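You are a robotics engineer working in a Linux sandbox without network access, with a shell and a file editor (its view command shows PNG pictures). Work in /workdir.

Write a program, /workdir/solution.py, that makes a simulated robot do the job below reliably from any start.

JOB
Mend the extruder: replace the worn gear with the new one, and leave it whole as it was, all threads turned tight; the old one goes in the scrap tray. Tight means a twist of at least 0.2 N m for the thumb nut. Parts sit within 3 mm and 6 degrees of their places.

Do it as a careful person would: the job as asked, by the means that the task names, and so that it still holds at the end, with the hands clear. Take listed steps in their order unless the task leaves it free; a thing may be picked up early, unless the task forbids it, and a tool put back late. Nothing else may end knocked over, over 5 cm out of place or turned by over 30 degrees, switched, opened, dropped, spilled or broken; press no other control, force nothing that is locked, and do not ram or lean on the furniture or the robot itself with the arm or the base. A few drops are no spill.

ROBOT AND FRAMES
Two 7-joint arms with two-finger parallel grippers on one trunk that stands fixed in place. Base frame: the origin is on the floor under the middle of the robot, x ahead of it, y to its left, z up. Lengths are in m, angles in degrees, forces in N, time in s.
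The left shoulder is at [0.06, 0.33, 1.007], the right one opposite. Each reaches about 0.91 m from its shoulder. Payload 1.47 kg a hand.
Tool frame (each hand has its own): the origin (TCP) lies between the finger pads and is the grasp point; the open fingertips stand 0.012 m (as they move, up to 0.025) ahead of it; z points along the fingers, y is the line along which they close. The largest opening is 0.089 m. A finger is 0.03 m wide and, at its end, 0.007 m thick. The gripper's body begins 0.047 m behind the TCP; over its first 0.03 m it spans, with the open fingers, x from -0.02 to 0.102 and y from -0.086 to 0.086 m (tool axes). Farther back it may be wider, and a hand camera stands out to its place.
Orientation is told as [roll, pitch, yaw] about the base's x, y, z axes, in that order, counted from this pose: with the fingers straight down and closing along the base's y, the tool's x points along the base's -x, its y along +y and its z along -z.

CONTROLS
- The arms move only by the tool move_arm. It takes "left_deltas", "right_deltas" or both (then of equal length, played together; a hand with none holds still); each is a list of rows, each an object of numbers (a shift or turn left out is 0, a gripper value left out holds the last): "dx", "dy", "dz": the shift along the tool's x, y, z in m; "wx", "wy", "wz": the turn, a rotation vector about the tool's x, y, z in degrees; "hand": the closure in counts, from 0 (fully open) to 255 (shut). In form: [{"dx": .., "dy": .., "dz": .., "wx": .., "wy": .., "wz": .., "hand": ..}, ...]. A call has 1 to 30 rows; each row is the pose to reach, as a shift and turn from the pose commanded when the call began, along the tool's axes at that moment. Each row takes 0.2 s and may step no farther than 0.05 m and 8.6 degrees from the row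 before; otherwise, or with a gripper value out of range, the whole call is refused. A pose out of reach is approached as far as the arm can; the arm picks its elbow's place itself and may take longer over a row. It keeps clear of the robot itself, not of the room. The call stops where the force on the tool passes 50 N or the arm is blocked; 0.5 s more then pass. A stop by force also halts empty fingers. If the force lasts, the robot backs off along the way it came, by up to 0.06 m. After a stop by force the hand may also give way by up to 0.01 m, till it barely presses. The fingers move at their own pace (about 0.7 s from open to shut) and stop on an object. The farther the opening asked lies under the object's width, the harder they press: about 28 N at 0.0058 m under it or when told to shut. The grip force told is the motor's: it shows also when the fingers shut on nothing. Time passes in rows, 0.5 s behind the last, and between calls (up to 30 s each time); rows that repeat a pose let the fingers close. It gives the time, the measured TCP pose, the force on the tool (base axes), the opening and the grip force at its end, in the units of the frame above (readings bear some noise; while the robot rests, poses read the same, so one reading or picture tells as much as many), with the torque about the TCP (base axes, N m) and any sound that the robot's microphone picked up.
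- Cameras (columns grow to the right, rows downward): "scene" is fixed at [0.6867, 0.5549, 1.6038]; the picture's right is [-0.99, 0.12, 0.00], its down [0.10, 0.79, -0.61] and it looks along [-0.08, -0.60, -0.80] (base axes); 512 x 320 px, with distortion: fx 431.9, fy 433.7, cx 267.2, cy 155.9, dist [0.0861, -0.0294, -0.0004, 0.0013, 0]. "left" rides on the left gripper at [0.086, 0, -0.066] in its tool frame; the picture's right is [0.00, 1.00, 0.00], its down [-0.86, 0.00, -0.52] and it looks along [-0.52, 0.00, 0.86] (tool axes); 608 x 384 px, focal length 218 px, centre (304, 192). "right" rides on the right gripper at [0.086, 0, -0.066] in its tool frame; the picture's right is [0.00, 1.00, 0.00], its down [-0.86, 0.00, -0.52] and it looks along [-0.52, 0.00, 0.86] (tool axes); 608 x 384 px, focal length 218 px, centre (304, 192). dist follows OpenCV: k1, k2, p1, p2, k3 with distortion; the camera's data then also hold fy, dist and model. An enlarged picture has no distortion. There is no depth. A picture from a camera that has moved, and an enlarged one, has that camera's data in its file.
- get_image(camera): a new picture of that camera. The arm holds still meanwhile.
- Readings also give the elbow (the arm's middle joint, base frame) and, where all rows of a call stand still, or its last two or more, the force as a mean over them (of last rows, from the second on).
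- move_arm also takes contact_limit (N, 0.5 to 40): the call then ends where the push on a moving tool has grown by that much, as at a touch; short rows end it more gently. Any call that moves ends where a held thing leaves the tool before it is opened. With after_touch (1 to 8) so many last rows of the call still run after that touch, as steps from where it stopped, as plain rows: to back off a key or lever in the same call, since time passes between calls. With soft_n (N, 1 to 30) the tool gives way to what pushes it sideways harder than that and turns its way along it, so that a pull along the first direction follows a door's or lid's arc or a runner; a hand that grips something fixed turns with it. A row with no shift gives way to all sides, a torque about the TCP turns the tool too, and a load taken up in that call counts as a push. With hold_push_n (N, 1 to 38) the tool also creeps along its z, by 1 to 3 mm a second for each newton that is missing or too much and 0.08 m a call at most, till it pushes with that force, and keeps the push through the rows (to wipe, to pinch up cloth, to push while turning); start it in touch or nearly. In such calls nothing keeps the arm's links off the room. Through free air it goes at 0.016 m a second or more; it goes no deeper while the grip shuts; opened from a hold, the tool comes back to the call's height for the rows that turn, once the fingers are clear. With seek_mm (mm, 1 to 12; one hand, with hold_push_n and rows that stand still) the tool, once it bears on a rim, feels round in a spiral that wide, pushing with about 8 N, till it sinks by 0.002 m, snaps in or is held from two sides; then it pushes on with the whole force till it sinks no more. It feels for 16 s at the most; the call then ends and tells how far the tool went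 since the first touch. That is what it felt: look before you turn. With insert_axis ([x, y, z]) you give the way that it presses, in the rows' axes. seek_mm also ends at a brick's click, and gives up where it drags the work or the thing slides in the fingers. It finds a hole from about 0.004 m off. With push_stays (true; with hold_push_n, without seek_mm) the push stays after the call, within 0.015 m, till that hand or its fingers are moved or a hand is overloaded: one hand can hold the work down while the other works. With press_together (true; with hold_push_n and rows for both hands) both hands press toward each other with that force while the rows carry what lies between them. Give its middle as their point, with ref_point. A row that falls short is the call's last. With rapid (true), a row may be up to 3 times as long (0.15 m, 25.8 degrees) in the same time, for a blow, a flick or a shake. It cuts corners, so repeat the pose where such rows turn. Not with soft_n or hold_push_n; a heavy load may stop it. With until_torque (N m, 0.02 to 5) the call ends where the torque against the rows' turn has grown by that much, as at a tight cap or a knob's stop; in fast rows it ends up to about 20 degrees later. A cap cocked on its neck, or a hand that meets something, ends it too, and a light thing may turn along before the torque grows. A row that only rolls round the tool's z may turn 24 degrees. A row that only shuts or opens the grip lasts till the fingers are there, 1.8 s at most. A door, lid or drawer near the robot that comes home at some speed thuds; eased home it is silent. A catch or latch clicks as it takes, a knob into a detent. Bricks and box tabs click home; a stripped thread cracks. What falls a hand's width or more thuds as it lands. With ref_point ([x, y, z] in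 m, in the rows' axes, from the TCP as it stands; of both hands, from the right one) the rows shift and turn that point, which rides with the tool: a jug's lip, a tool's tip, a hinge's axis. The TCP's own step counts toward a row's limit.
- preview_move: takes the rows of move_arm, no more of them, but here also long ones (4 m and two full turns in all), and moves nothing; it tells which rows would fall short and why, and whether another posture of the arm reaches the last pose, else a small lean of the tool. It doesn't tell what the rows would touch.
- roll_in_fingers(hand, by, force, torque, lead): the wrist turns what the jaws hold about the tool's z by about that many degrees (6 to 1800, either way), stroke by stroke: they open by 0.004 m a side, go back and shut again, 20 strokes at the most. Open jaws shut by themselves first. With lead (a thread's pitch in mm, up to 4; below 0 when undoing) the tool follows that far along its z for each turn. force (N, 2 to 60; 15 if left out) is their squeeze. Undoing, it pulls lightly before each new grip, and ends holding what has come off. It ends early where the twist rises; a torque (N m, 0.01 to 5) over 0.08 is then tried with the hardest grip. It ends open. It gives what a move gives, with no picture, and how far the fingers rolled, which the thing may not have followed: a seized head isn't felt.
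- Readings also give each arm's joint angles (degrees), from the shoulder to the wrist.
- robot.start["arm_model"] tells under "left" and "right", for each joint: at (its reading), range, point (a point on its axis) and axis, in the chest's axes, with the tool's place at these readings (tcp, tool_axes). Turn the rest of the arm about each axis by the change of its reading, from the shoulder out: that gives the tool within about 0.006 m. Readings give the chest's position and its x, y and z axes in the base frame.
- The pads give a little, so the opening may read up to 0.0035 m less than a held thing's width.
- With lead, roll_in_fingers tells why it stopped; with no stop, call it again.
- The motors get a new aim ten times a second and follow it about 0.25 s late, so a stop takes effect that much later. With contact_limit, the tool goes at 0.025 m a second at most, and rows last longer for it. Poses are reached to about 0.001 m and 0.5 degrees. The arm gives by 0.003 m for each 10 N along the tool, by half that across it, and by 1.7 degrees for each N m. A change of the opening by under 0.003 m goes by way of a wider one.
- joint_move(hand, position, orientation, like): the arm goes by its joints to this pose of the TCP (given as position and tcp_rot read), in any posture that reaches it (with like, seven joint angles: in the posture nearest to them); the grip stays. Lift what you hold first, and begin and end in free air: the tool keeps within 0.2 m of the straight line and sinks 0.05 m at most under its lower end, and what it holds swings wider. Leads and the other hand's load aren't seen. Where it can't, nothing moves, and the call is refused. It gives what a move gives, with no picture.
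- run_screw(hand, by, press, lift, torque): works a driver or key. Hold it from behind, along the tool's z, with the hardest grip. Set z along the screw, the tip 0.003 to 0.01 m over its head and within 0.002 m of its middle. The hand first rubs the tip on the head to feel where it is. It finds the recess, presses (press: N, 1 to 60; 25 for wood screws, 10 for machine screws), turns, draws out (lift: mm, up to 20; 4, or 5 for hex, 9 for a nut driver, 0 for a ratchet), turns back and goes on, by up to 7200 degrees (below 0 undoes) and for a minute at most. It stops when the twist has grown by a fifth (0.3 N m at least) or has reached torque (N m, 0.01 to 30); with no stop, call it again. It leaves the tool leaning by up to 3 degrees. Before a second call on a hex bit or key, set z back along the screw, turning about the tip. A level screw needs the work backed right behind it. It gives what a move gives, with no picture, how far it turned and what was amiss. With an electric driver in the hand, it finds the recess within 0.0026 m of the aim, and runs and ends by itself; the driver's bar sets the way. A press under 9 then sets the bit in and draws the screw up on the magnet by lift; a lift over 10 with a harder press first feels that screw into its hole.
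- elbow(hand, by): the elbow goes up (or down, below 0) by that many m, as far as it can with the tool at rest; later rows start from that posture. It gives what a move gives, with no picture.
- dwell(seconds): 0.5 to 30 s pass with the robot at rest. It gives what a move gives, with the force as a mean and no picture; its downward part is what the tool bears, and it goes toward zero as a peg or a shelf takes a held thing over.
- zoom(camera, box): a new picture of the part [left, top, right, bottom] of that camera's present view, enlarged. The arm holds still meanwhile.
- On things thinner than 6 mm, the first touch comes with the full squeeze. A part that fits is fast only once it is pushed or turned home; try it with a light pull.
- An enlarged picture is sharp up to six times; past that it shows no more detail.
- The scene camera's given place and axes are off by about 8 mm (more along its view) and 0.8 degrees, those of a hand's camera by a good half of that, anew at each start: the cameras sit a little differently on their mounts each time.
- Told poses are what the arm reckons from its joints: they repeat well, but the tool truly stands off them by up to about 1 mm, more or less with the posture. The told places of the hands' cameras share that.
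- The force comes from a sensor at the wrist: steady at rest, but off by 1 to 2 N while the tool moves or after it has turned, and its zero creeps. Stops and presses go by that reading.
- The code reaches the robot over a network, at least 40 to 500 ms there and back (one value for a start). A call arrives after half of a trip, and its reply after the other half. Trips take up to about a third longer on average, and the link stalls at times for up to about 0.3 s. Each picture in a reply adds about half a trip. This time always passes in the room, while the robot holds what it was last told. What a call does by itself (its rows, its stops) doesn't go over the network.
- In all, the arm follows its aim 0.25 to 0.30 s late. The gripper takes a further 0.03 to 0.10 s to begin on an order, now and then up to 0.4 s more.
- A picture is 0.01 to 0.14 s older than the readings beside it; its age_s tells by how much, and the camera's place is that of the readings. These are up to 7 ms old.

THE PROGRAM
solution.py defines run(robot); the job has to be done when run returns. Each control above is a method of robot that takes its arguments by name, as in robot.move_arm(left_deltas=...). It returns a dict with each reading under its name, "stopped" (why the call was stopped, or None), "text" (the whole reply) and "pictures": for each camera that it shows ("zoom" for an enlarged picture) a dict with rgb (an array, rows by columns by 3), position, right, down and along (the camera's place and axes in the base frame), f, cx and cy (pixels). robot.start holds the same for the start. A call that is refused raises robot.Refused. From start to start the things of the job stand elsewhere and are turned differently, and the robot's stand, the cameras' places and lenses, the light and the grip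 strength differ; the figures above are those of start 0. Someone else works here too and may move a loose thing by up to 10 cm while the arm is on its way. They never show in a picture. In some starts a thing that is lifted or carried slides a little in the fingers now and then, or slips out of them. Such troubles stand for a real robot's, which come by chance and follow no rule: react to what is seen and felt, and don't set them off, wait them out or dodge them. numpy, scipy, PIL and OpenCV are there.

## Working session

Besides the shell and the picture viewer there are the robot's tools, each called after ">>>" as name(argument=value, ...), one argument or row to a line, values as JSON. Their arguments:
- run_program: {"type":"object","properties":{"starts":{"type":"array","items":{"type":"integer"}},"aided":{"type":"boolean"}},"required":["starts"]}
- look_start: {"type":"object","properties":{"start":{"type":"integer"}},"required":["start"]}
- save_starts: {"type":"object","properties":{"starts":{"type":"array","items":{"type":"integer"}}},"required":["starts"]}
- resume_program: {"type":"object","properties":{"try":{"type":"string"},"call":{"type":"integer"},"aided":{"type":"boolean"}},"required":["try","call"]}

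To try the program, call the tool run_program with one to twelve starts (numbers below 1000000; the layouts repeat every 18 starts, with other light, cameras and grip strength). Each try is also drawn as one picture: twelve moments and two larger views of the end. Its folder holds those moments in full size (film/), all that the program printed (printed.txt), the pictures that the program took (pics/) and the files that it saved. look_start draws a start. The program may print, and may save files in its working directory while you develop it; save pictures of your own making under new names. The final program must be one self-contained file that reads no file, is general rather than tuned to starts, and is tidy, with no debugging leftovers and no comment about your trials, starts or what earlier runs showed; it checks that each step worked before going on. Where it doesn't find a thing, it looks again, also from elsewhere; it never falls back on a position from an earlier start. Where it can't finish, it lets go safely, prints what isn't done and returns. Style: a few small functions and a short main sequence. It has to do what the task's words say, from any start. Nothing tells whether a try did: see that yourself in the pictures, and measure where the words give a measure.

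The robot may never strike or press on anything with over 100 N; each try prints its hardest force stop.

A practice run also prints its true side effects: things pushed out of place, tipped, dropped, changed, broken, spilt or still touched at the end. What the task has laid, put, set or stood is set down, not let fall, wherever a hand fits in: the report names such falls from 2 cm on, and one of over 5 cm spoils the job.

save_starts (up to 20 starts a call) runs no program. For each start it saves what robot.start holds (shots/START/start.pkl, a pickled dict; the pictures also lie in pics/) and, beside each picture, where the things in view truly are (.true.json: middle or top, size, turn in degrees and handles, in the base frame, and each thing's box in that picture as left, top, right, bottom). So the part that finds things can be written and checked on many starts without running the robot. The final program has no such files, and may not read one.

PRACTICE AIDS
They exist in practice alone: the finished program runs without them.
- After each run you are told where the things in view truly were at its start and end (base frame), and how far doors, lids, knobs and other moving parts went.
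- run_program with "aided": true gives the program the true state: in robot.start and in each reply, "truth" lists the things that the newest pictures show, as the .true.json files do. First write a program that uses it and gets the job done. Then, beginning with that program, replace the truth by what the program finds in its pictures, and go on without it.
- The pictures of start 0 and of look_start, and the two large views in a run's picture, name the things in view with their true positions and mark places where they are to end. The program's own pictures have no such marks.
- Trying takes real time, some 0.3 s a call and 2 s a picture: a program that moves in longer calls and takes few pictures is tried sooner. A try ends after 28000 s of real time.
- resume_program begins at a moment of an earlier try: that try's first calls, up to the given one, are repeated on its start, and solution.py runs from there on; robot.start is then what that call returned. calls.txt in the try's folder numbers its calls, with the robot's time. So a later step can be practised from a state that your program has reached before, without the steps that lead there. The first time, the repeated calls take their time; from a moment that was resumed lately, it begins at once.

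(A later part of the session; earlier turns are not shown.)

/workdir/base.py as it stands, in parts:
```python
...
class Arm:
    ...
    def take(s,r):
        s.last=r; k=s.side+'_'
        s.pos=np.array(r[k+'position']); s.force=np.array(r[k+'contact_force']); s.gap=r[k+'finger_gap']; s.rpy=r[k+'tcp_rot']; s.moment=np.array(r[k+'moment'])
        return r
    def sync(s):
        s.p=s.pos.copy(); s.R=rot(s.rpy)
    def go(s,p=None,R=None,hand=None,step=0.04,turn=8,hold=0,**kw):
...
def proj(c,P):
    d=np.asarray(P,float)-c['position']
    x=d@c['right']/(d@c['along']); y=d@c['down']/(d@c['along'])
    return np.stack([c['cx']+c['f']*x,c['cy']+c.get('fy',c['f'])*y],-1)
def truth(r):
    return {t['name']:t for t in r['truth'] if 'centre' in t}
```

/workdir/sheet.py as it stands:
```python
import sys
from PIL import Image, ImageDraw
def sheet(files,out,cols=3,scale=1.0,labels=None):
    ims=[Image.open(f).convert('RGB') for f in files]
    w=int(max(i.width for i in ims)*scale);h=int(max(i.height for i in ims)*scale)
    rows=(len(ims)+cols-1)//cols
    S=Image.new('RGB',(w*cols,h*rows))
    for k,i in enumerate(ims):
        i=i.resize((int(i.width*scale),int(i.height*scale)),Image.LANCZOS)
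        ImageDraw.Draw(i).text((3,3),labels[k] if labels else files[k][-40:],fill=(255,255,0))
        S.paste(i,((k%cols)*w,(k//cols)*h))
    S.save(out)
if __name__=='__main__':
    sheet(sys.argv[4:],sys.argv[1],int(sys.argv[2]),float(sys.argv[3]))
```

```bash
cd /workdir; ls -R runs/002_start0; cat runs/002_start0/calls.txt | cut -c1-250; cat runs/002_start0/printed.txt | head -120
```

```text
runs/002_start0:
calls.txt
film
film.png
pics
printed.txt
solution.py

runs/002_start0/film:
00_0s.png
01_0s.png
02_6s.png
03_6s.png
04_12s.png
05_12s.png
06_17s.png
07_17s.png
08_22s.png
09_22s.png
10_23s.png
11_23s.png

runs/002_start0/pics:
000_left.json
000_left.png
000_right.json
000_right.png
000_scene.json
000_scene.png
001_zoom.json
001_zoom.png
002_zoom.json
002_zoom.png
003_zoom.json
003_zoom.png
004_zoom.json
004_zoom.png
005_zoom.json
005_zoom.png
006_zoom.json
006_zoom.png
010_left.json
010_left.png
011_zoom.json
011_zoom.png
015_left.json
015_left.png
016_zoom.json
016_zoom.png
019_left.json
019_left.png
020_zoom.json
020_zoom.png
024_left.json
024_left.png
025_zoom.json
025_zoom.png
029_left.json
029_left.png
030_zoom.json
030_zoom.png
1 0.1 s zoom
2 0.3 s zoom
3 0.6 s zoom
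4 0.8 s zoom
5 1.1 s zoom
6 1.3 s zoom
7 5.9 s move_arm
8 7.8 s move_arm
9 7.9 s get_image
10 8.2 s zoom
11 10.2 s move_arm
12 11.6 s move_arm
13 11.7 s get_image
14 12.0 s zoom
15 14.2 s move_arm
16 15.3 s move_arm
17 15.5 s get_image
18 15.7 s zoom
19 16.9 s move_arm
20 17.8 s move_arm
21 17.9 s get_image
22 18.2 s zoom
23 20.5 s move_arm
24 22.3 s move_arm
25 22.5 s get_image
26 22.8 s zoom
[{'name': 'new gear', 'centre': [0.71, 0.143, 0.75], 'size': [0.02, 0.02, 0.02], 'yaw': 166.0, 'tilt': 0, 'foot_top_z': [0.74, 0.76]}, {'name': 'gear cover', 'centre': [0.677, 0.058, 0.826], 'size': [0.068, 0.052, 0.008], 'yaw': -135.0, 'tilt': 0, 'foot_top_z': [0.822, 0.83]}, {'name': 'thumb nut', 'centre': [0.706, 0.063, 0.837], 'size': [0.026, 0.026, 0.014], 'yaw': -135.0, 'tilt': 0, 'foot_top_z': [0.83, 0.844]}, {'name': 'worn gear', 'centre': [0.677, 0.058, 0.81], 'size': [0.02, 0.02, 0.02], 'yaw': -135.0, 'tilt': 0, 'foot_top_z': [0.8, 0.82]}, {'name': 'scrap tray', 'top': [0.603, -0.059, 0.744], 'size': [0.074, 0.098], 'yaw': -135.0}, {'name': 'scrap tray', 'centre': [0.603, -0.059, 0.749], 'size': [0.085, 0.11, 0.018], 'yaw': -135.0, 'tilt': 0, 'foot_top_z': [0.74, 0.758]}]
5.37 times; it has an f, cx and cy of its own
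{'position': array([0.6867, 0.5549, 1.6038]), 'right': array([-0.9923,  0.1239,  0.    ]), 'down': array([ 0.0986,  0.7894, -0.6059]), 'along': array([-0.0751, -0.6012, -0.7956]), 'f': 2319.3, 'cx': 388.2, 'cy': -59.4, 'age_s': 0.081} (320, 512, 3)
time: 7.8
left_position: [0.6711, 0.0617, 0.8893]
left_tcp_rot: [-0.1, -0.1, -44.1]
left_contact_force: [0.2, 0.1, -0.1]
left_moment: [0.0, 0.03, -0.02]
left_finger_gap: 0.0888
left_grip_force: 0.0
left_joint angles: [169.7, -83.0, -78.0, 60.6, -89.6, 103.7, -173.0]
left_elbow: [0.3539, 0.331, 1.054]
right_position: [0.3765, -0.107, 1.0814]
right_tcp_rot: [-0.1, -0.1, -0.1]
right_contact_force: [0.2, 0.0, 0.0]
right_moment: [0.0, 0.04, 0.0]
right_finger_gap: 0.0888
right_grip_force: 0.0
right_joint angles: [53.7, -18.5, -15.4, 116.1, -5.0, 81.7, -140.1]
right_elbow: [0.0452, -0.3742, 1.301]
left joints allow a turn about the tool's z of: [0.0, -350.0]
chest position: [-0.0, 0.0001, 1.0071]
chest axes: [[1.0, 0.0, 0.0], [0.0, 1.0, 0.0], [0.0, 0.0, 1.0]] []
time: 11.6
left_position: [0.6712, 0.0614, 0.8891]
left_tcp_rot: [-0.1, -0.3, 0.8]
left_contact_force: [-0.4, 0.0, -0.2]
left_moment: [0.0, -0.06, 0.0]
left_finger_gap: 0.0888
left_grip_force: 0.0
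left_joint angles: [169.8, -84.0, -76.4, 60.9, -91.5, 104.6, -128.0]
left_elbow: [0.3551, 0.331, 1.0501]
right_position: [0.3765, -0.107, 1.0815]
right_tcp_rot: [-0.1, -0.1, -0.1]
right_contact_force: [-0.1, 0.3, 0.3]
right_moment: [-0.04, -0.01, 0.01]
right_finger_gap: 0.0888
right_grip_force: 0.0
right_joint angles: [53.7, -18.5, -15.4, 116.1, -5.0, 81.7, -140.1]
right_elbow: [0.0452, -0.3742, 1.301]
left joints allow a turn about the tool's z of: [40.0, -300.0]
chest position: [-0.0, 0.0001, 1.0071]
chest axes: [[1.0, 0.0, 0.0], [0.0, 1.0, 0.0], [0.0, 0.0, 1.0]] []
time: 15.3
left_position: [0.6713, 0.0617, 0.8643]
left_tcp_rot: [0.3, 0.0, -45.5]
left_contact_force: [0.0, -0.2, -0.1]
left_moment: [0.02, 0.01, -0.02]
left_finger_gap: 0.0888
left_grip_force: 0.0
left_joint angles: [168.6, -84.7, -79.9, 62.8, -90.1, 101.4, -173.7]
left_elbow: [0.355, 0.3369, 1.043]
right_position: [0.3764, -0.107, 1.0815]
right_tcp_rot: [-0.1, -0.1, 0.0]
right_contact_force: [0.2, 0.2, 0.1]
right_moment: [-0.03, 0.03, 0.0]
right_finger_gap: 0.0888
right_grip_force: 0.1
right_joint angles: [53.7, -18.5, -15.4, 116.2, -5.0, 81.7, -140.1]
right_elbow: [0.0452, -0.3742, 1.301]
left joints allow a turn about the tool's z of: [0.0, -350.0]
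chest position: [-0.0, 0.0001, 1.0071]
chest axes: [[1.0, 0.0, 0.0], [0.0, 1.0, 0.0], [0.0, 0.0, 1.0]] []
time: 17.8
left_position: [0.6811, 0.0607, 0.8614]
left_tcp_rot: [-1.2, 3.5, -37.0]
left_contact_force: [-0.3, -0.6, 0.2]
left_moment: [0.07, -0.04, -0.02]
left_finger_gap: 0.0888
left_grip_force: 0.2
left_joint angles: [175.9, -79.8, -89.2, 49.2, -81.0, 100.4, -171.2]
left_elbow: [0.351, 0.2981, 1.0591]
left hand out of reach, approached as far as the arm can: row 1 (row 1: joint 1 at its end (1 is at the shoulder); short by 0.014 m and 0.0 degrees)
right_position: [0.3765, -0.107, 1.0814]
right_tcp_rot: [-0.1, -0.1, 0.0]
right_contact_force: [-0.1, 0.1, 0.4]
right_moment: [0.0, -0.02, 0.01]
right_finger_gap: 0.0888
right_grip_force: 0.1
right_joint angles: [53.7, -18.5, -15.4, 116.1, -5.0, 81.7, -140.1]
right_elbow: [0.0452, -0.3742, 1.301]
left joints allow a turn about the tool's z of: [0.0, -340.0]
chest position: [-0.0, -0.0, 1.0071]
chest axes: [[1.0, 0.0, -0.0001], [0.0, 1.0, 0.0001], [0.0001, -0.0001, 1.0]] []
time: 22.3
left_position: [0.6006, 0.1216, 0.7998]
left_tcp_rot: [-1.7, -46.7, -35.4]
left_contact_force: [-0.8, 0.2, -0.1]
left_moment: [-0.04, -0.09, 0.03]
left_finger_gap: 0.0888
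left_grip_force: 0.1
left_joint angles: [117.0, -95.1, -100.4, 126.0, -127.6, 44.3, -139.4]
left_elbow: [0.238, 0.566, 0.9721]
right_position: [0.3765, -0.1069, 1.0813]
right_tcp_rot: [-0.1, -0.1, -0.1]
right_contact_force: [0.3, 0.3, 0.2]
right_moment: [-0.03, 0.06, 0.01]
right_finger_gap: 0.0888
right_grip_force: 0.1
right_joint angles: [53.7, -18.4, -15.4, 116.1, -5.0, 81.7, -140.2]
right_elbow: [0.0452, -0.3742, 1.301]
left joints allow a turn about the tool's z of: [130.0, -320.0]
chest position: [-0.0, 0.0001, 1.0071]
chest axes: [[1.0, 0.0, 0.0], [0.0, 1.0, 0.0], [0.0, 0.0, 1.0]] []
```

View /workdir/runs/002_start0/film.png

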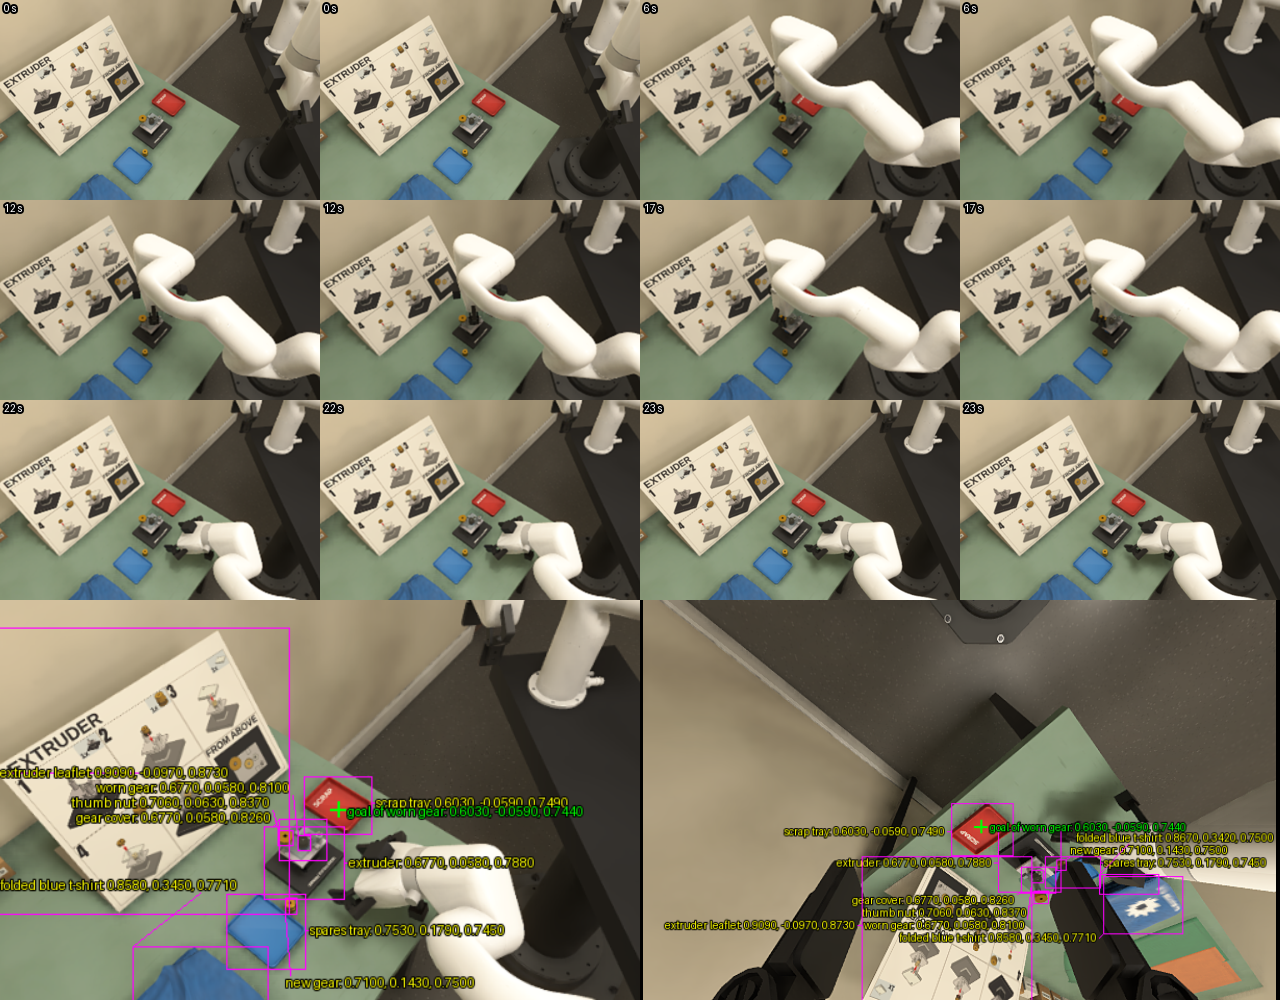

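```bash
cd /workdir; P=runs/002_start0/pics; python3 sheet.py s1.png 3 1 $P/00[1-6]_zoom.png; python3 sheet.py s2.png 2 1.3 $P/0{10,11,15,16,29,30}_*.png
```

```text
(no output)
```

View /workdir/s1.png

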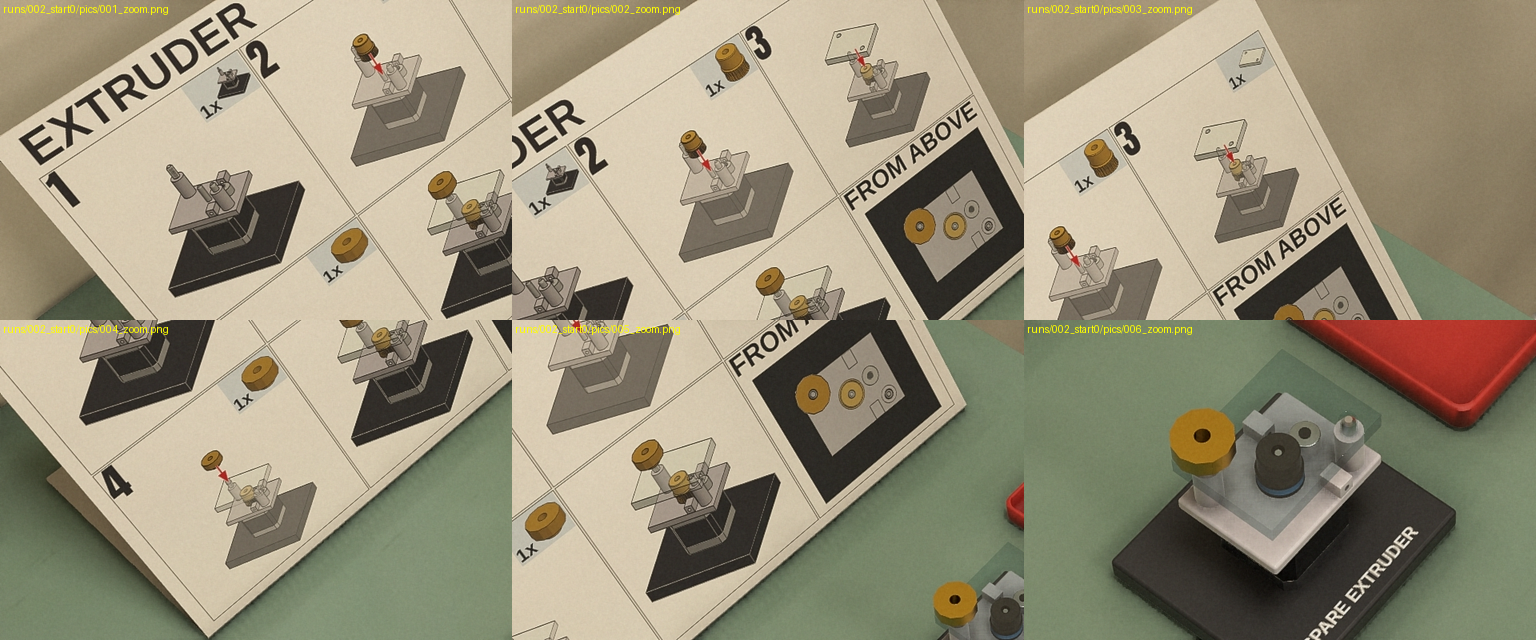

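View /workdir/s2.png

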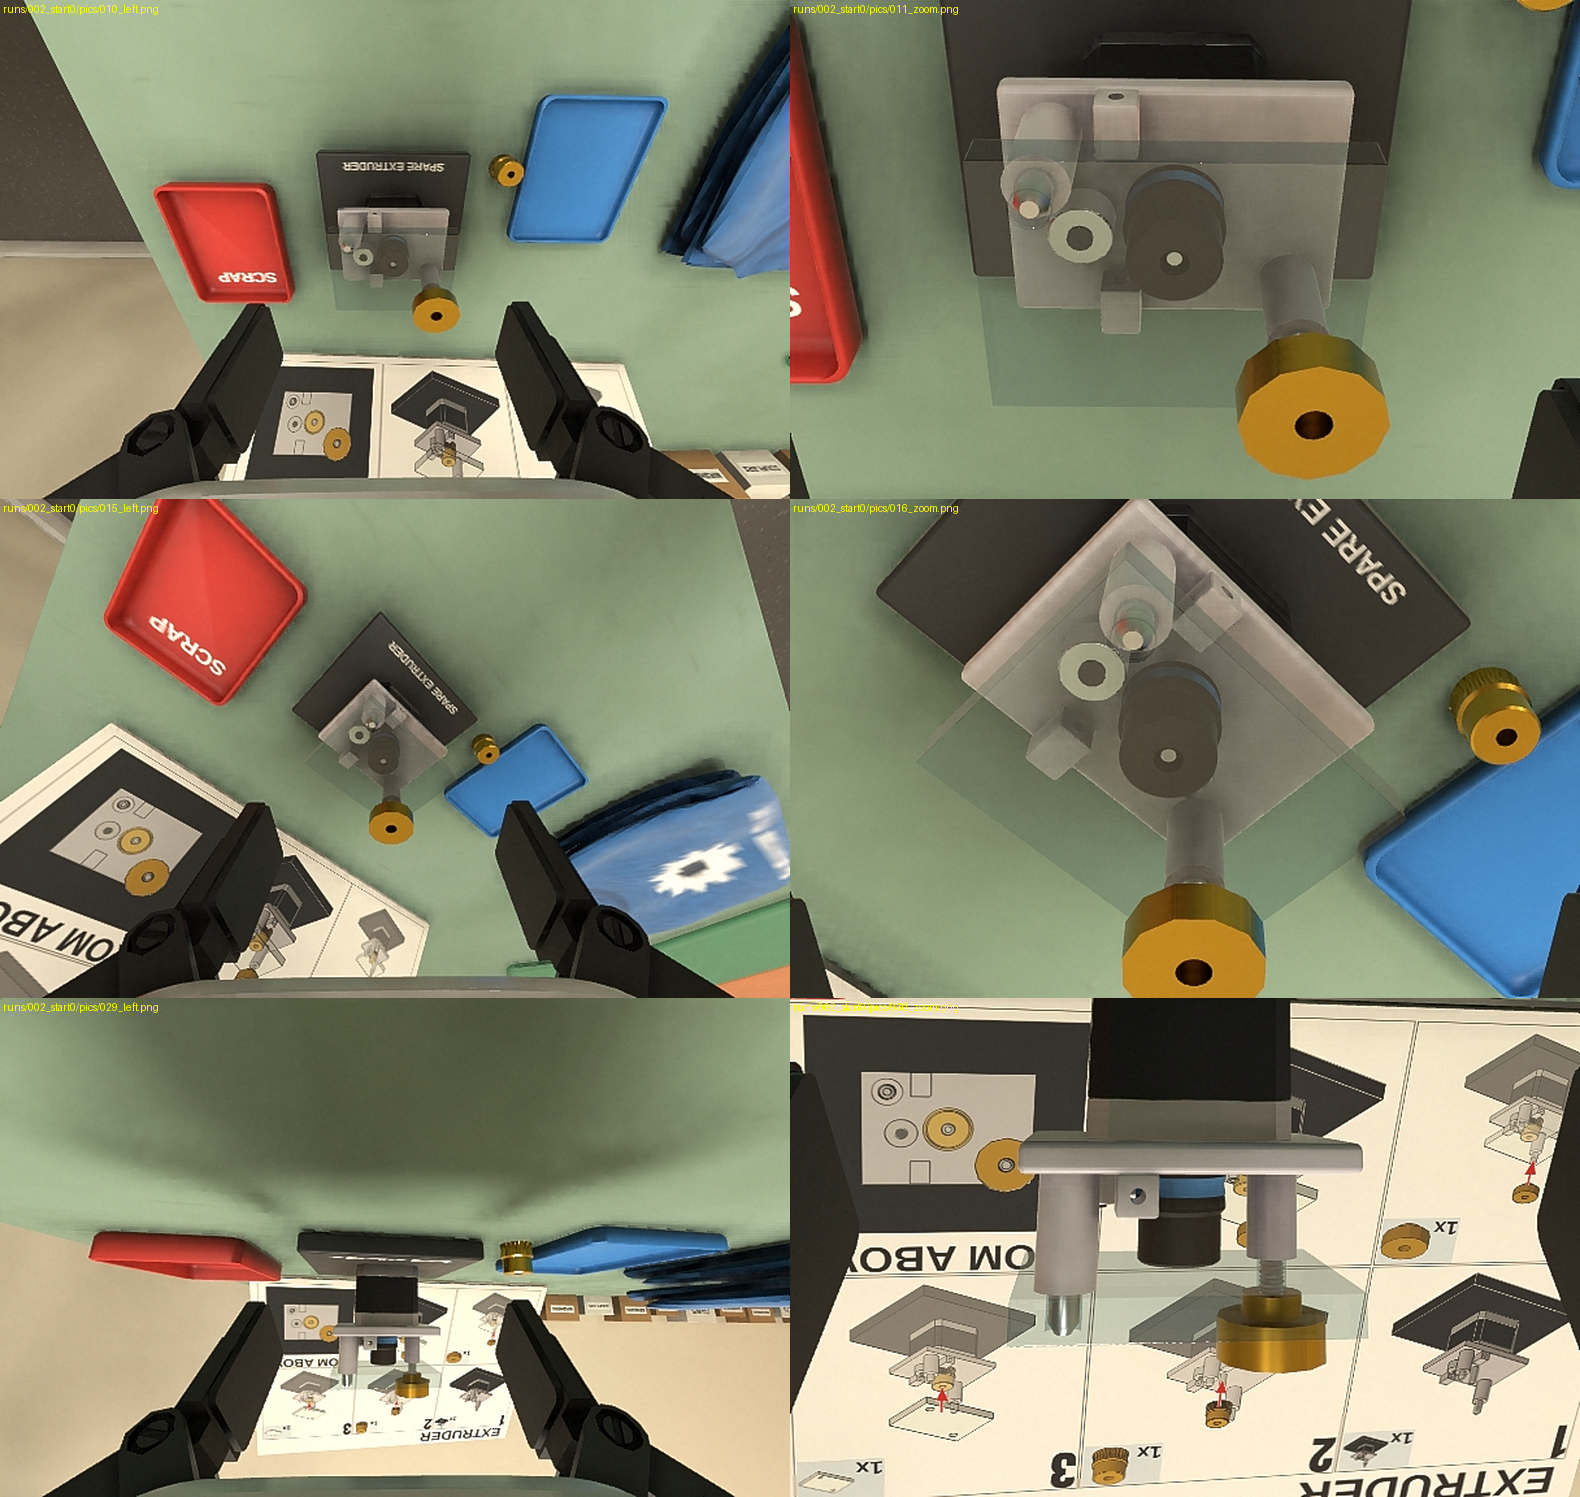

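```bash
cd /workdir; cat > kin.py <<'E'
import pickle,numpy as np
from scipy.spatial.transform import Rotation as Rot
from scipy.optimize import least_squares
DOWN=np.diag([-1.,1,-1])
def rot(rpy): return Rot.from_euler('xyz',rpy,degrees=True).as_matrix()@DOWN
d=pickle.load(open('shots/0/start.pkl','rb'))
def fk(side,q):
    m=d['arm_model'][side]; R=np.eye(3); t=np.zeros(3); el=None
    for i in range(7):
        Ri=Rot.from_rotvec(np.array(m['axis'][i])*(q[i]-m['at'][i]),degrees=True).as_matrix(); p=np.array(m['point'][i])
        if i==3: el=R@p+t
        t=t+R@(p-Ri@p); R=R@Ri
    return R@m['tcp']+t+[0,0,1.007], R@np.array(m['tool_axes']).T, el+[0,0,1.007]
def ik(side,p,R,q0):
    def f(q):
        P,Q,_=fk(side,q); return np.r_[(P-p)*1000,Rot.from_matrix(Q@R.T).as_rotvec(degrees=True),q[2]*.1]
    r=least_squares(f,q0); return r.x.round(1),round(r.cost,2),fk(side,r.x)[2].round(3)
if __name__=='__main__':
  for side,sg in (('left',1),('right',-1)):
    for p in ([0.4,0.2,1.05],[0.55,0.0,0.95],[0.706,0.063,0.85],[0.44,0.07,0.85],[0.35,0.07,0.76]):
      for yaw in (0,90,180):
        print(side,p,yaw,*ik(side,np.array(p)*[1,sg,1],rot([0,0,yaw*sg]),[30,30,0,90,0,90,yaw-150]))
E
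python3 kin.py
```

```text
left [0.4, 0.2, 1.05] 0 [  20.9  -22.4    0.   125.3    0.    77.1 -159.1] 0.0 [1.000e-03 3.530e-01 1.298e+00]
left [0.4, 0.2, 1.05] 90 [ 20.9 -22.4  -0.  125.3   0.   77.1 -69.1] 0.0 [1.000e-03 3.530e-01 1.298e+00]
left [0.4, 0.2, 1.05] 180 [ 20.9 -22.4  -0.  125.4   0.   77.1  20.9] 0.0 [1.000e-03 3.530e-01 1.298e+00]
left [0.55, 0.0, 0.95] 0 [  34.    24.2    0.    87.7   -0.    68.1 -146. ] 0.0 [0.199 0.236 1.253]
left [0.55, 0.0, 0.95] 90 [ 34.   24.2   0.   87.7  -0.   68.1 -56. ] 0.0 [0.199 0.236 1.253]
left [0.55, 0.0, 0.95] 180 [34.  24.2  0.  87.7 -0.  68.1 34. ] 0.0 [0.199 0.236 1.253]
left [0.706, 0.063, 0.85] 0 [  22.5   56.4   -0.    51.1   -0.    72.6 -157.5] 0.0 [0.312 0.226 1.125]
left [0.706, 0.063, 0.85] 90 [ 22.5  56.4  -0.   51.1  -0.   72.5 -67.5] 0.0 [0.312 0.226 1.126]
left [0.706, 0.063, 0.85] 180 [22.5 56.3 -0.  51.1 -0.  72.5 22.5] 0.0 [0.312 0.226 1.126]
left [0.44, 0.07, 0.85] 0 [  34.4    7.7    0.   128.5   -0.    43.8 -145.6] 0.0 [0.135 0.278 1.29 ]
left [0.44, 0.07, 0.85] 90 [ 34.4   7.7  -0.  128.5  -0.   43.8 -55.6] 0.0 [0.135 0.278 1.29 ]
left [0.44, 0.07, 0.85] 180 [ 34.4   7.7   0.  128.5  -0.   43.8  34.4] 0.0 [0.135 0.278 1.29 ]
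left [0.35, 0.07, 0.76] 0 [  41.9    9.8   -0.   145.8   -0.    24.4 -138.1] 0.0 [0.136 0.262 1.287]
left [0.35, 0.07, 0.76] 90 [ 41.9   9.8  -0.  145.9  -0.   24.4 -48.1] 0.0 [0.136 0.262 1.287]
left [0.35, 0.07, 0.76] 180 [ 41.9   9.8   0.  145.9  -0.   24.4  41.9] 0.0 [0.136 0.262 1.287]
right [0.4, 0.2, 1.05] 0 [  20.9  -22.4    0.   125.3    0.    77.1 -159.1] 0.0 [ 1.000e-03 -3.530e-01  1.298e+00]
right [0.4, 0.2, 1.05] 90 [ 20.9 -22.4  -0.  125.4   0.   77.1 -69.1] 0.0 [ 1.000e-03 -3.530e-01  1.298e+00]
right [0.4, 0.2, 1.05] 180 [ 20.9 -22.4   0.  125.4   0.   77.1  20.9] 0.0 [ 1.000e-03 -3.530e-01  1.298e+00]
right [0.55, 0.0, 0.95] 0 [  34.    24.2    0.    87.7    0.    68.1 -146. ] 0.0 [ 0.199 -0.236  1.253]
right [0.55, 0.0, 0.95] 90 [ 34.   24.2  -0.   87.7   0.   68.1 -56. ] 0.0 [ 0.199 -0.236  1.253]
right [0.55, 0.0, 0.95] 180 [34.  24.2 -0.  87.7  0.  68.1 34. ] 0.0 [ 0.199 -0.236  1.253]
right [0.706, 0.063, 0.85] 0 [  22.5   56.4   -0.    51.1    0.    72.5 -157.5] 0.0 [ 0.312 -0.226  1.126]
right [0.706, 0.063, 0.85] 90 [ 22.5  56.3   0.   51.2   0.   72.5 -67.5] 0.0 [ 0.312 -0.226  1.126]
right [0.706, 0.063, 0.85] 180 [22.5 56.3  0.  51.2  0.  72.5 22.5] 0.0 [ 0.312 -0.226  1.126]
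right [0.44, 0.07, 0.85] 0 [  34.4    7.7   -0.   128.5   -0.    43.8 -145.6] 0.0 [ 0.135 -0.278  1.29 ]
right [0.44, 0.07, 0.85] 90 [ 34.4   7.7  -0.  128.5  -0.   43.8 -55.6] 0.0 [ 0.135 -0.278  1.29 ]
right [0.44, 0.07, 0.85] 180 [ 34.4   7.7  -0.  128.5  -0.   43.8  34.4] 0.0 [ 0.135 -0.278  1.29 ]
right [0.35, 0.07, 0.76] 0 [  41.9    9.8   -0.   145.8   -0.    24.4 -138.1] 0.0 [ 0.136 -0.262  1.287]
right [0.35, 0.07, 0.76] 90 [ 41.9   9.8   0.  145.9  -0.   24.3 -48.1] 0.0 [ 0.136 -0.262  1.287]
right [0.35, 0.07, 0.76] 180 [ 41.9   9.8   0.  145.9  -0.   24.3  41.9] 0.0 [ 0.136 -0.262  1.287]
```

```bash
cd /workdir; cat >> base.py <<'E'
def brief(a,tag=''):
    r=a.last;k=a.side+'_'
    extra=[l for l in r['text'].split('\n') if not l.startswith(('left_','right_','chest','time'))]
    print(tag,'t',r['time'],'p',a.pos,'rot',a.rpy,'F',a.force,'M',a.moment,'gap',a.gap,'gf',r[k+'grip_force'],'q',r[k+'joint angles'],'|',r['stopped'],extra)
def zoom(robot,cam,c,P,half):
    u,v=proj(c,P); 
    return robot.zoom(camera=cam,box=[int(u-half*1.58),int(v-half),int(u+half*1.58),int(v+half)])
def look(a,P,half=32):
    c=a.robot.get_image(camera=a.side)['pictures'][a.side]
    return zoom(a.robot,a.side,c,P,half)['pictures']['zoom']
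E
cat > m.py <<'E'
def run(robot):
    T=truth(robot.start); E=np.array(T['gear cover']['centre']); N=np.array(T['thumb nut']['centre'])
    a=Arm(robot,'left')
    a.take(robot.joint_move(hand='left',position=[0.45,0.15,1.0],orientation=[0,0,45],like=[25,0,0,110,0,70,-110])); a.sync(); brief(a,'jm')
    a.go([0.48,0.12,0.80]); brief(a,'over table')
    for h in (0,60,110,150,180,205,230,255):
        a.go(hand=h,hold=3); brief(a,'hand %d'%h)
        a.go([0.48,0.12,0.77])
        a.go([0.48,0.12,0.745],step=0.001,contact_limit=3); brief(a,'touch')
        a.take(robot.dwell(seconds=0.5)); brief(a,'dwell')
        a.go([0.48,0.12,0.775])
    a.go([0.48,0.12,0.9],hand=0)
    for yaw in (0,90,180,270,180,90):
        a.go(N+[0,0,0.04],rot([0,0,yaw])); brief(a,'nut')
        z=look(a,N+[0,0,0.007])
    a.go(N+[0,0,0.04],hand=140)
    a.go(N+[0,0,0.02],step=0.005,contact_limit=5); brief(a,'down')
    z=look(a,N+[0,0,0.007],48)
E
cat base.py m.py > solution.py
```

```text
(no output)
```

>>> run_program(
  starts=[1],
  aided=true,
)

```text
start 1: the program ran to its end; ended at 95 s after 65 calls; force stops 0; side effects: none; picture: runs/003_start1/film.png
truly, at the start (base frame, m): new gear middle [0.721, 0.015, 0.75], turned 121.0 degrees; gear cover middle [0.571, 0.023, 0.826], turned -135.0 degrees; thumb nut middle [0.6, 0.028, 0.837], turned -135.0 degrees; worn gear middle [0.571, 0.023, 0.81], turned -135.0 degrees; scrap tray top [0.497, -0.094, 0.744], turned -135.0 degrees; scrap tray middle [0.497, -0.094, 0.749], turned -135.0 degrees; extruder middle [0.571, 0.023, 0.788], turned -135.0 degrees
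truly, at the end (base frame, m): new gear middle [0.721, 0.015, 0.75], turned 121.0 degrees; gear cover middle [0.571, 0.023, 0.826], turned -135.0 degrees; thumb nut middle [0.6, 0.028, 0.837], turned -135.0 degrees; worn gear middle [0.571, 0.023, 0.81], turned -135.0 degrees; scrap tray top [0.497, -0.094, 0.744], turned -135.0 degrees; extruder middle [0.571, 0.023, 0.788], turned -135.0 degrees; spares tray middle [0.688, 0.097, 0.745], turned -135.0 degrees; scrap tray middle [0.497, -0.094, 0.749], turned -135.0 degrees; extruder leaflet middle [0.813, -0.103, 0.873], turned -141.0 degrees; folded blue t-shirt middle [0.752, 0.309, 0.771], turned -134.0 degrees; folded blue t-shirt middle [0.761, 0.306, 0.75], turned -136.0 degrees
he tool changed by as much as was asked; the commanded pose now lies on the row's line, as far along as the tool got
touch t 63.5 p [0.4802 0.1199 0.7642] rot [0.0, -0.1, 44.9] F [0.5 0.1 0.6] M [-0.04  0.03  0.  ] gap 0.0 gf 22.5 q [25.7, 20.1, 0.9, 128.7, -0.8, 31.1, -107.9] | stopped in row 7 (left hand): the force on the tool changed by as much as was asked; the commanded pose now lies on the row's line, as far along as the tool got ["left joints allow a turn about the tool's z of: [110.0, -320.0]", "stopped in row 7 (left hand): the force on the tool changed by as much as was asked; the commanded pose now lies on the row's line, as far along as the tool got"]
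dwell t 64.7 p [0.4801 0.1199 0.7642] rot [0.0, -0.1, 44.9] F [0.5 0.1 0.7] M [-0.05  0.01  0.  ] gap 0.0 gf 22.5 q [25.7, 20.1, 0.9, 128.8, -0.8, 31.1, -107.9] | None []
nut t 70.1 p [0.6002 0.0289 0.8786] rot [-0.1, 0.1, 0.2] F [-0.4 -0.2  0.1] M [ 0.03 -0.07  0.02] gap 0.0888 gf 0.1 q [22.6, 33.7, 8.5, 85.4, -5.2, 61.3, -147.6] | None ["left joints allow a turn about the tool's z of: [30.0, -350.0]"]
nut t 74.8 p [0.6005 0.0287 0.8773] rot [0.0, 0.0, 90.0] F [0.3 0.4 0. ] M [-0.07  0.04 -0.01] gap 0.0888 gf 0.0 q [34.9, 33.8, -7.6, 85.4, 4.9, 61.1, -63.8] | None ["left joints allow a turn about the tool's z of: [120.0, -260.0]"]
nut t 78.7 p [0.6002 0.029  0.8772] rot [0.3, 0.0, -180.0] F [ 0.4  0.3 -0.1] M [-0.06  0.06 -0.04] gap 0.0888 gf 0.0 q [46.9, 35.5, -23.7, 85.5, 15.6, 62.1, 20.0] | None ["left joints allow a turn about the tool's z of: [210.0, -170.0]"]
nut t 82.6 p [0.6003 0.0288 0.8771] rot [0.1, -0.2, -90.0] F [0.2 0.4 0. ] M [-0.07  0.03 -0.02] gap 0.0888 gf 0.1 q [58.1, 40.0, -39.6, 84.7, 27.0, 64.9, 103.6] | None ["left joints allow a turn about the tool's z of: [300.0, -80.0]"]
nut t 86.5 p [0.6007 0.0294 0.8773] rot [-0.1, 0.0, 179.9] F [ 0.3  0.2 -0.1] M [-0.05  0.06 -0.03] gap 0.0888 gf 0.1 q [46.7, 35.7, -23.3, 85.1, 15.0, 62.4, 20.3] | None ["left joints allow a turn about the tool's z of: [210.0, -170.0]"]
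nut t 90.3 p [0.6002 0.0278 0.8775] rot [-0.1, -0.1, 89.9] F [0.4 0.1 0. ] M [-0.04  0.06 -0.02] gap 0.0888 gf 0.1 q [34.8, 33.8, -7.2, 85.4, 4.4, 61.1, -63.4] | None ["left joints allow a turn about the tool's z of: [120.0, -260.0]"]
down t 94.2 p [0.6002 0.0286 0.8573] rot [0.0, -0.1, 90.1] F [ 0.  -0.1 -0.2] M [ 0.02 -0.01  0.01] gap 0.0397 gf 0.0 q [34.6, 35.0, -7.0, 86.8, 4.6, 58.5, -63.4] | None ["left joints allow a turn about the tool's z of: [120.0, -260.0]"]
```

```bash
cd /workdir; P=runs/003_start1; grep -E "^(dwell|hand|jm|over)" $P/printed.txt | cut -c1-190; python3 sheet.py s1.png 3 0.8 $P/pics/*_zoom.png
```

```text
jm t 1.6 p [0.4503 0.1501 0.9996] rot [0.4, 0.0, 45.0] F [ 0.3  0.1 -0.1] M [-0.03  0.06 -0.02] gap 0.0888 gf 0.0 q [28.0, -8.5, -3.0, 120.7, -0.6, 68.1, -109.7] | None []
over table t 3.7 p [0.48   0.119  0.8001] rot [0.2, -0.1, 44.9] F [ 0.3  0.1 -0.4] M [-0.04  0.06 -0.02] gap 0.0888 gf 0.0 q [27.9, 15.3, -1.2, 128.0, 0.3, 36.8, -108.6] | None ["left joints
hand 0 t 5.3 p [0.4802 0.1191 0.8006] rot [0.0, -0.1, 44.9] F [ 0.5 -0.1 -0.1] M [ 0.    0.09 -0.02] gap 0.0888 gf 0.1 q [27.9, 15.2, -1.2, 128.2, 0.3, 36.6, -108.6] | None ["left joints all
dwell t 12.7 p [0.481  0.1185 0.7524] rot [0.0, -0.1, 44.9] F [0.  0.  0.3] M [0.   0.02 0.  ] gap 0.0888 gf 0.1 q [27.4, 22.0, -0.6, 128.4, 0.3, 29.5, -108.5] | None []
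hand 60 t 15.4 p [0.4802 0.1202 0.7751] rot [0.0, -0.1, 44.9] F [0.2 0.  0. ] M [0.   0.03 0.  ] gap 0.068 gf 0.0 q [27.1, 18.6, -0.5, 128.7, 0.1, 32.7, -108.5] | None ["left joints allow a 
dwell t 21.1 p [0.4806 0.1201 0.7595] rot [0.0, -0.1, 44.9] F [0.1 0.1 0. ] M [-0.03  0.01  0.  ] gap 0.068 gf 0.2 q [26.9, 20.9, -0.3, 128.6, 0.0, 30.4, -108.5] | None []
hand 110 t 23.9 p [0.4792 0.1204 0.7748] rot [0.0, -0.1, 44.9] F [ 0.   0.1 -0.2] M [-0.02  0.    0.  ] gap 0.0509 gf 0.1 q [26.8, 18.5, -0.2, 128.9, -0.1, 32.6, -108.4] | None ["left joints
dwell t 28.7 p [0.4798 0.1202 0.7628] rot [0.0, -0.1, 44.9] F [0.2 0.1 0.2] M [0.   0.02 0.  ] gap 0.0509 gf 0.0 q [26.6, 20.3, 0.0, 128.8, -0.2, 30.9, -108.3] | None []
hand 150 t 31.6 p [0.4798 0.1202 0.7751] rot [0.0, -0.1, 44.9] F [-0.1 -0.1 -0.1] M [ 0.02 -0.01  0.  ] gap 0.0368 gf 0.0 q [26.5, 18.5, 0.1, 128.7, -0.3, 32.7, -108.3] | None ["left joints 
dwell t 36.1 p [0.4799 0.12   0.7645] rot [0.0, -0.1, 44.9] F [-0.1 -0.1  0.2] M [ 0.01 -0.01  0.  ] gap 0.0368 gf 0.1 q [26.4, 20.1, 0.2, 128.8, -0.3, 31.2, -108.2] | None []
hand 180 t 38.9 p [0.4796 0.1201 0.775 ] rot [0.0, -0.1, 44.9] F [-0.3 -0.1  0. ] M [ 0.02 -0.04  0.  ] gap 0.0259 gf 0.1 q [26.3, 18.5, 0.3, 128.8, -0.4, 32.7, -108.2] | None ["left joints 
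dwell t 43.3 p [0.4794 0.1201 0.7654] rot [0.0, -0.1, 44.9] F [ 0.1 -0.3  0.2] M [0.04 0.03 0.  ] gap 0.0259 gf 0.0 q [26.2, 19.9, 0.4, 128.9, -0.5, 31.2, -108.1] | None []
hand 205 t 46.1 p [0.4803 0.1198 0.7747] rot [0.0, -0.1, 44.9] F [ 0.1 -0.1 -0.1] M [0.02 0.01 0.  ] gap 0.0168 gf 0.2 q [26.1, 18.7, 0.5, 128.6, -0.5, 32.7, -108.1] | None ["left joints all
dwell t 50.3 p [0.4803 0.1197 0.7654] rot [0.0, -0.1, 44.9] F [-0.2  0.1  0.2] M [-0.01 -0.02  0.  ] gap 0.0168 gf 0.1 q [26.0, 20.0, 0.5, 128.6, -0.6, 31.3, -108.0] | None []
hand 230 t 53.1 p [0.4801 0.1199 0.7747] rot [0.0, -0.1, 44.9] F [-0.1 -0.1 -0.1] M [ 0.01 -0.02  0.  ] gap 0.008 gf 0.1 q [25.9, 18.6, 0.6, 128.7, -0.6, 32.7, -108.0] | None ["left joints a
dwell t 57.5 p [0.4801 0.1197 0.765 ] rot [0.0, -0.1, 44.9] F [0.  0.2 0.2] M [-0.02  0.02  0.  ] gap 0.008 gf 0.1 q [25.9, 20.0, 0.7, 128.7, -0.7, 31.3, -108.0] | None []
hand 255 t 60.3 p [0.48   0.12   0.7748] rot [0.0, -0.1, 44.9] F [0.2 0.  0. ] M [-0.01  0.03  0.  ] gap 0.0 gf 22.7 q [25.8, 18.6, 0.8, 128.7, -0.7, 32.6, -108.0] | None ["left joints allow
dwell t 64.7 p [0.4801 0.1199 0.7642] rot [0.0, -0.1, 44.9] F [0.5 0.1 0.7] M [-0.05  0.01  0.  ] gap 0.0 gf 22.5 q [25.7, 20.1, 0.9, 128.8, -0.8, 31.1, -107.9] | None []
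```

View /workdir/s1.png

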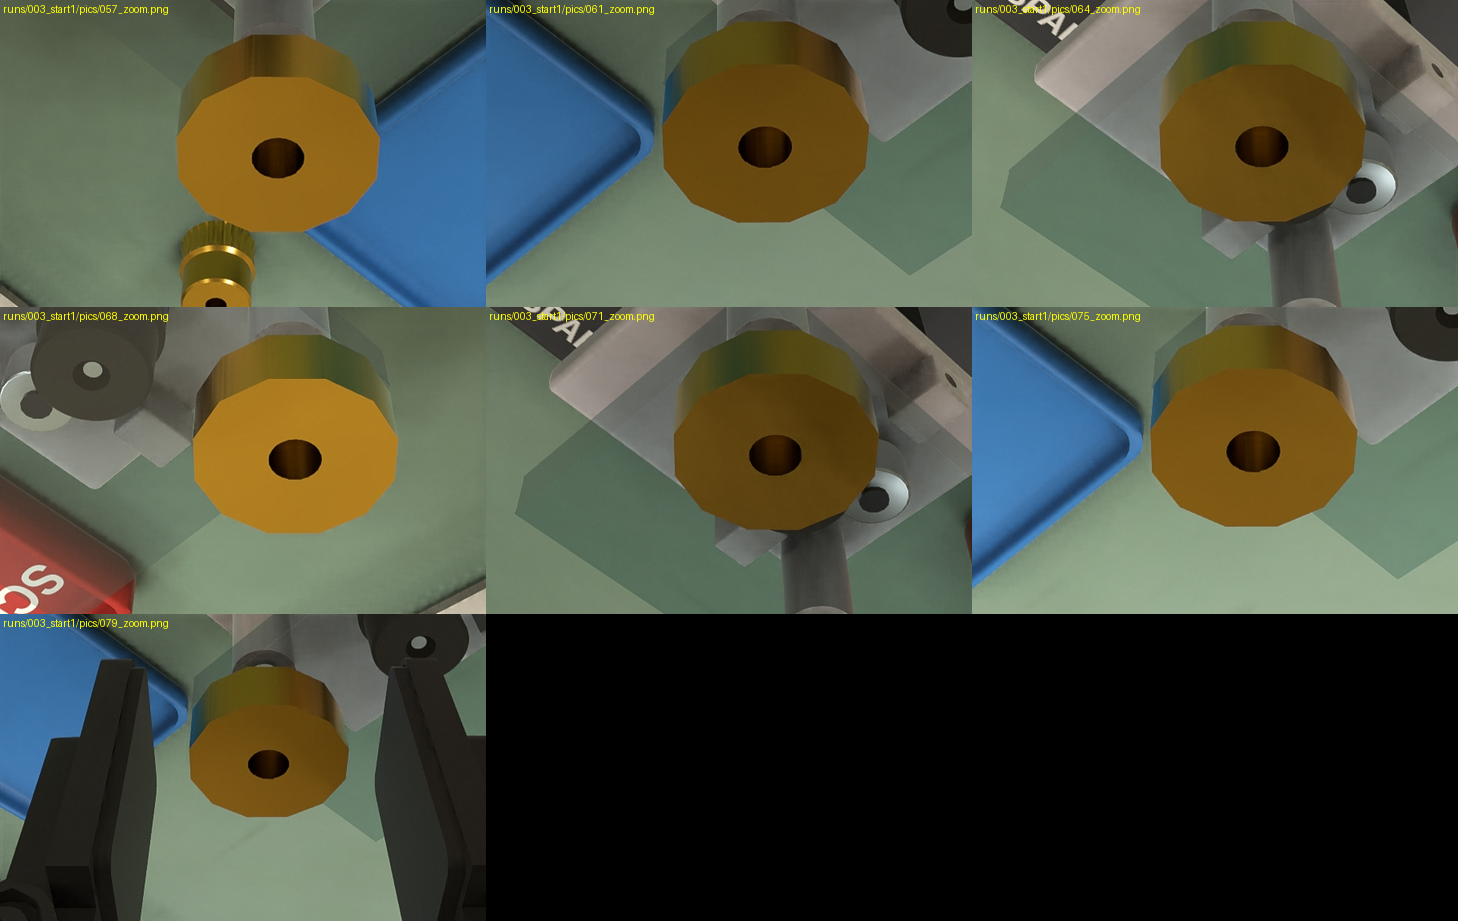

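```bash
cd /workdir; cat >> base.py <<'E'
def settle(a,p,n=3):
    p=np.array(p,float)
    for i in range(n):
        e=p-a.pos
        print('   err',(e*1000).round(1))
        if np.abs(e).max()<0.00025: break
        a.go(a.p+e)
E
cat > m.py <<'E'
def run(robot):
    T=truth(robot.start); E=np.array(T['gear cover']['centre']); N=np.array(T['thumb nut']['centre'])
    a=Arm(robot,'left')
    a.take(robot.joint_move(hand='left',position=[0.5,0.1,0.95],orientation=[0,0,90],like=[25,0,0,110,0,70,-70])); a.sync(); brief(a,'jm')
    N=N+[0,-0.0005,0]
    a.go(N+[0,0,0.05],rot([0,0,90]),hand=140)
    a.go(N+[0,0,0.021],step=0.005,contact_limit=5); brief(a,'down')
    settle(a,N+[0,0,0.021],5)
    look(a,N+[0,0,0.007],48)
    a.go(hand=190,hold=3); brief(a,'grip')
    look(a,N+[0,0,0.007],48)
    for i in range(8):
        a.take(robot.roll_in_fingers(hand='left',by=-360,force=30,lead=-1.0)); a.sync(); brief(a,'roll')
        look(a,N+[0,0,0.007],48)
        if a.gap<0.028: break
E
cat base.py m.py > solution.py
```

```text
(no output)
```

>>> run_program(
  starts=[1],
  aided=true,
)

```text
start 1: the program ran to its end; ended at 243 s after 34 calls; force stops 0; side effects: ex nut is still touched; picture: runs/004_start1/film.png
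truly, at the start (base frame, m): new gear middle [0.721, 0.015, 0.75], turned 121.0 degrees; gear cover middle [0.571, 0.023, 0.826], turned -135.0 degrees; thumb nut middle [0.6, 0.028, 0.837], turned -135.0 degrees; worn gear middle [0.571, 0.023, 0.81], turned -135.0 degrees; scrap tray top [0.497, -0.094, 0.744], turned -135.0 degrees; scrap tray middle [0.497, -0.094, 0.749], turned -135.0 degrees; extruder middle [0.571, 0.023, 0.788], turned -135.0 degrees
truly, at the end (base frame, m): new gear middle [0.721, 0.015, 0.75], turned 121.0 degrees; gear cover middle [0.572, 0.022, 0.826], turned -130.0 degrees; thumb nut middle [0.6, 0.029, 0.847], turned 175.0 degrees; worn gear middle [0.572, 0.022, 0.81], turned -130.0 degrees; scrap tray top [0.497, -0.094, 0.744], turned -135.0 degrees; extruder middle [0.572, 0.022, 0.788], turned -130.0 degrees; spares tray middle [0.688, 0.097, 0.745], turned -135.0 degrees; scrap tray middle [0.497, -0.094, 0.749], turned -135.0 degrees; extruder leaflet middle [0.813, -0.103, 0.873], turned -141.0 degrees; folded blue t-shirt middle [0.752, 0.309, 0.771], turned -134.0 degrees; folded blue t-shirt middle [0.761, 0.306, 0.75], turned -136.0 degrees
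jm t 2.6 p [0.5005 0.1    0.95  ] rot [0.1, -0.3, 90.1] F [ 0.6 -0.1 -0.4] M [-0.01  0.11 -0.04] gap 0.0888 gf 0.0 q [33.7, 6.3, -6.3, 112.2, 0.6, 61.8, -62.7] | None []
down t 6.2 p [0.5992 0.0267 0.858 ] rot [-0.1, 0.3, 89.9] F [-0.1  0.1 -0.1] M [-0.01 -0.01  0.  ] gap 0.04 gf 0.0 q [32.5, 34.7, -4.1, 87.0, 3.0, 58.2, -62.5] | None ["left joints allow a turn about the tool's z of: [130.0, -260.0]"]
   err [0.8 0.8 0. ]
   err [ 0.1 -0.3 -0.3]
   err [-0.7  0.2 -0.4]
   err [ 0.3  0.  -0.2]
   err [ 0.2 -0.1 -0.3]
grip t 13.6 p [0.6001 0.027  0.8576] rot [-0.1, 0.3, 89.9] F [ 0.5 -1.1  0.3] M [-0.01 -0.01 -0.02] gap 0.0259 gf 8.6 q [32.4, 34.8, -4.1, 86.9, 3.0, 58.1, -62.6] | None ["left joints allow a turn about the tool's z of: [130.0, -260.0]"]
roll t 39.3 p [0.6003 0.027  0.8585] rot [0.4, -0.6, -90.1] F [-0.2 -0.1  0.1] M [ 0.01 -0.03  0.  ] gap 0.0387 gf 0.1 q [50.2, 37.6, -27.6, 86.9, 19.5, 59.7, 107.6] | None ['fingers rolled: -360.0', 'strokes: 3']
roll t 74.8 p [0.6    0.0269 0.8593] rot [0.8, -0.7, -90.2] F [-0.2 -0.3  0. ] M [ 0.04 -0.03  0.01] gap 0.0387 gf 0.2 q [45.0, 35.6, -20.3, 87.8, 14.1, 58.0, 110.7] | None ['fingers rolled: -360.0', 'strokes: 3']
roll t 109.5 p [0.5999 0.0276 0.8596] rot [1.3, -1.0, -89.9] F [-0.3 -0.2  0.3] M [ 0.02 -0.06  0.  ] gap 0.0387 gf 0.0 q [41.9, 34.5, -16.2, 88.8, 11.2, 56.7, 112.6] | None ['fingers rolled: -360.0', 'strokes: 3']
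roll t 144.1 p [0.6001 0.0274 0.8608] rot [1.5, -0.8, -90.2] F [-0.5  0.   0. ] M [-0.01 -0.07  0.01] gap 0.0387 gf 0.1 q [40.2, 34.1, -13.8, 88.9, 9.3, 56.4, 113.5] | None ['fingers rolled: -360.0', 'strokes: 3']
roll t 178.8 p [0.6001 0.0277 0.861 ] rot [1.9, -1.1, -90.3] F [-0.5  0.   0. ] M [-0.01 -0.08  0.01] gap 0.0387 gf 0.1 q [39.1, 33.5, -12.5, 89.7, 8.5, 55.5, 113.8] | None ['fingers rolled: -360.0', 'strokes: 3']
roll t 225.0 p [0.5997 0.0283 0.8624] rot [2.2, 0.6, -150.1] F [-0.2  0.2  0. ] M [-0.04 -0.03 -0.01] gap 0.0384 gf 0.1 q [29.6, 32.8, -0.8, 89.8, 1.3, 55.3, 58.1] | None ['fingers rolled: -360.0', 'strokes: 5']
roll t 242.0 p [0.6006 0.0286 0.8675] rot [-0.4, -2.6, -30.0] F [-0.8 -0.2 -0.3] M [ 0.04 -0.14  0.02] gap 0.0243 gf 27.8 q [46.6, 34.3, -22.4, 89.5, 15.5, 56.7, 169.8] | it has come off its thread and is still held ['fingers rolled: -121.0', 'strokes: 3', 'stopped: it has come off its thread and is still held']
```

```bash
cd /workdir; P=runs/004_start1; python3 sheet.py s1.png 3 0.7 $P/pics/*_zoom.png
```

```text
(no output)
```

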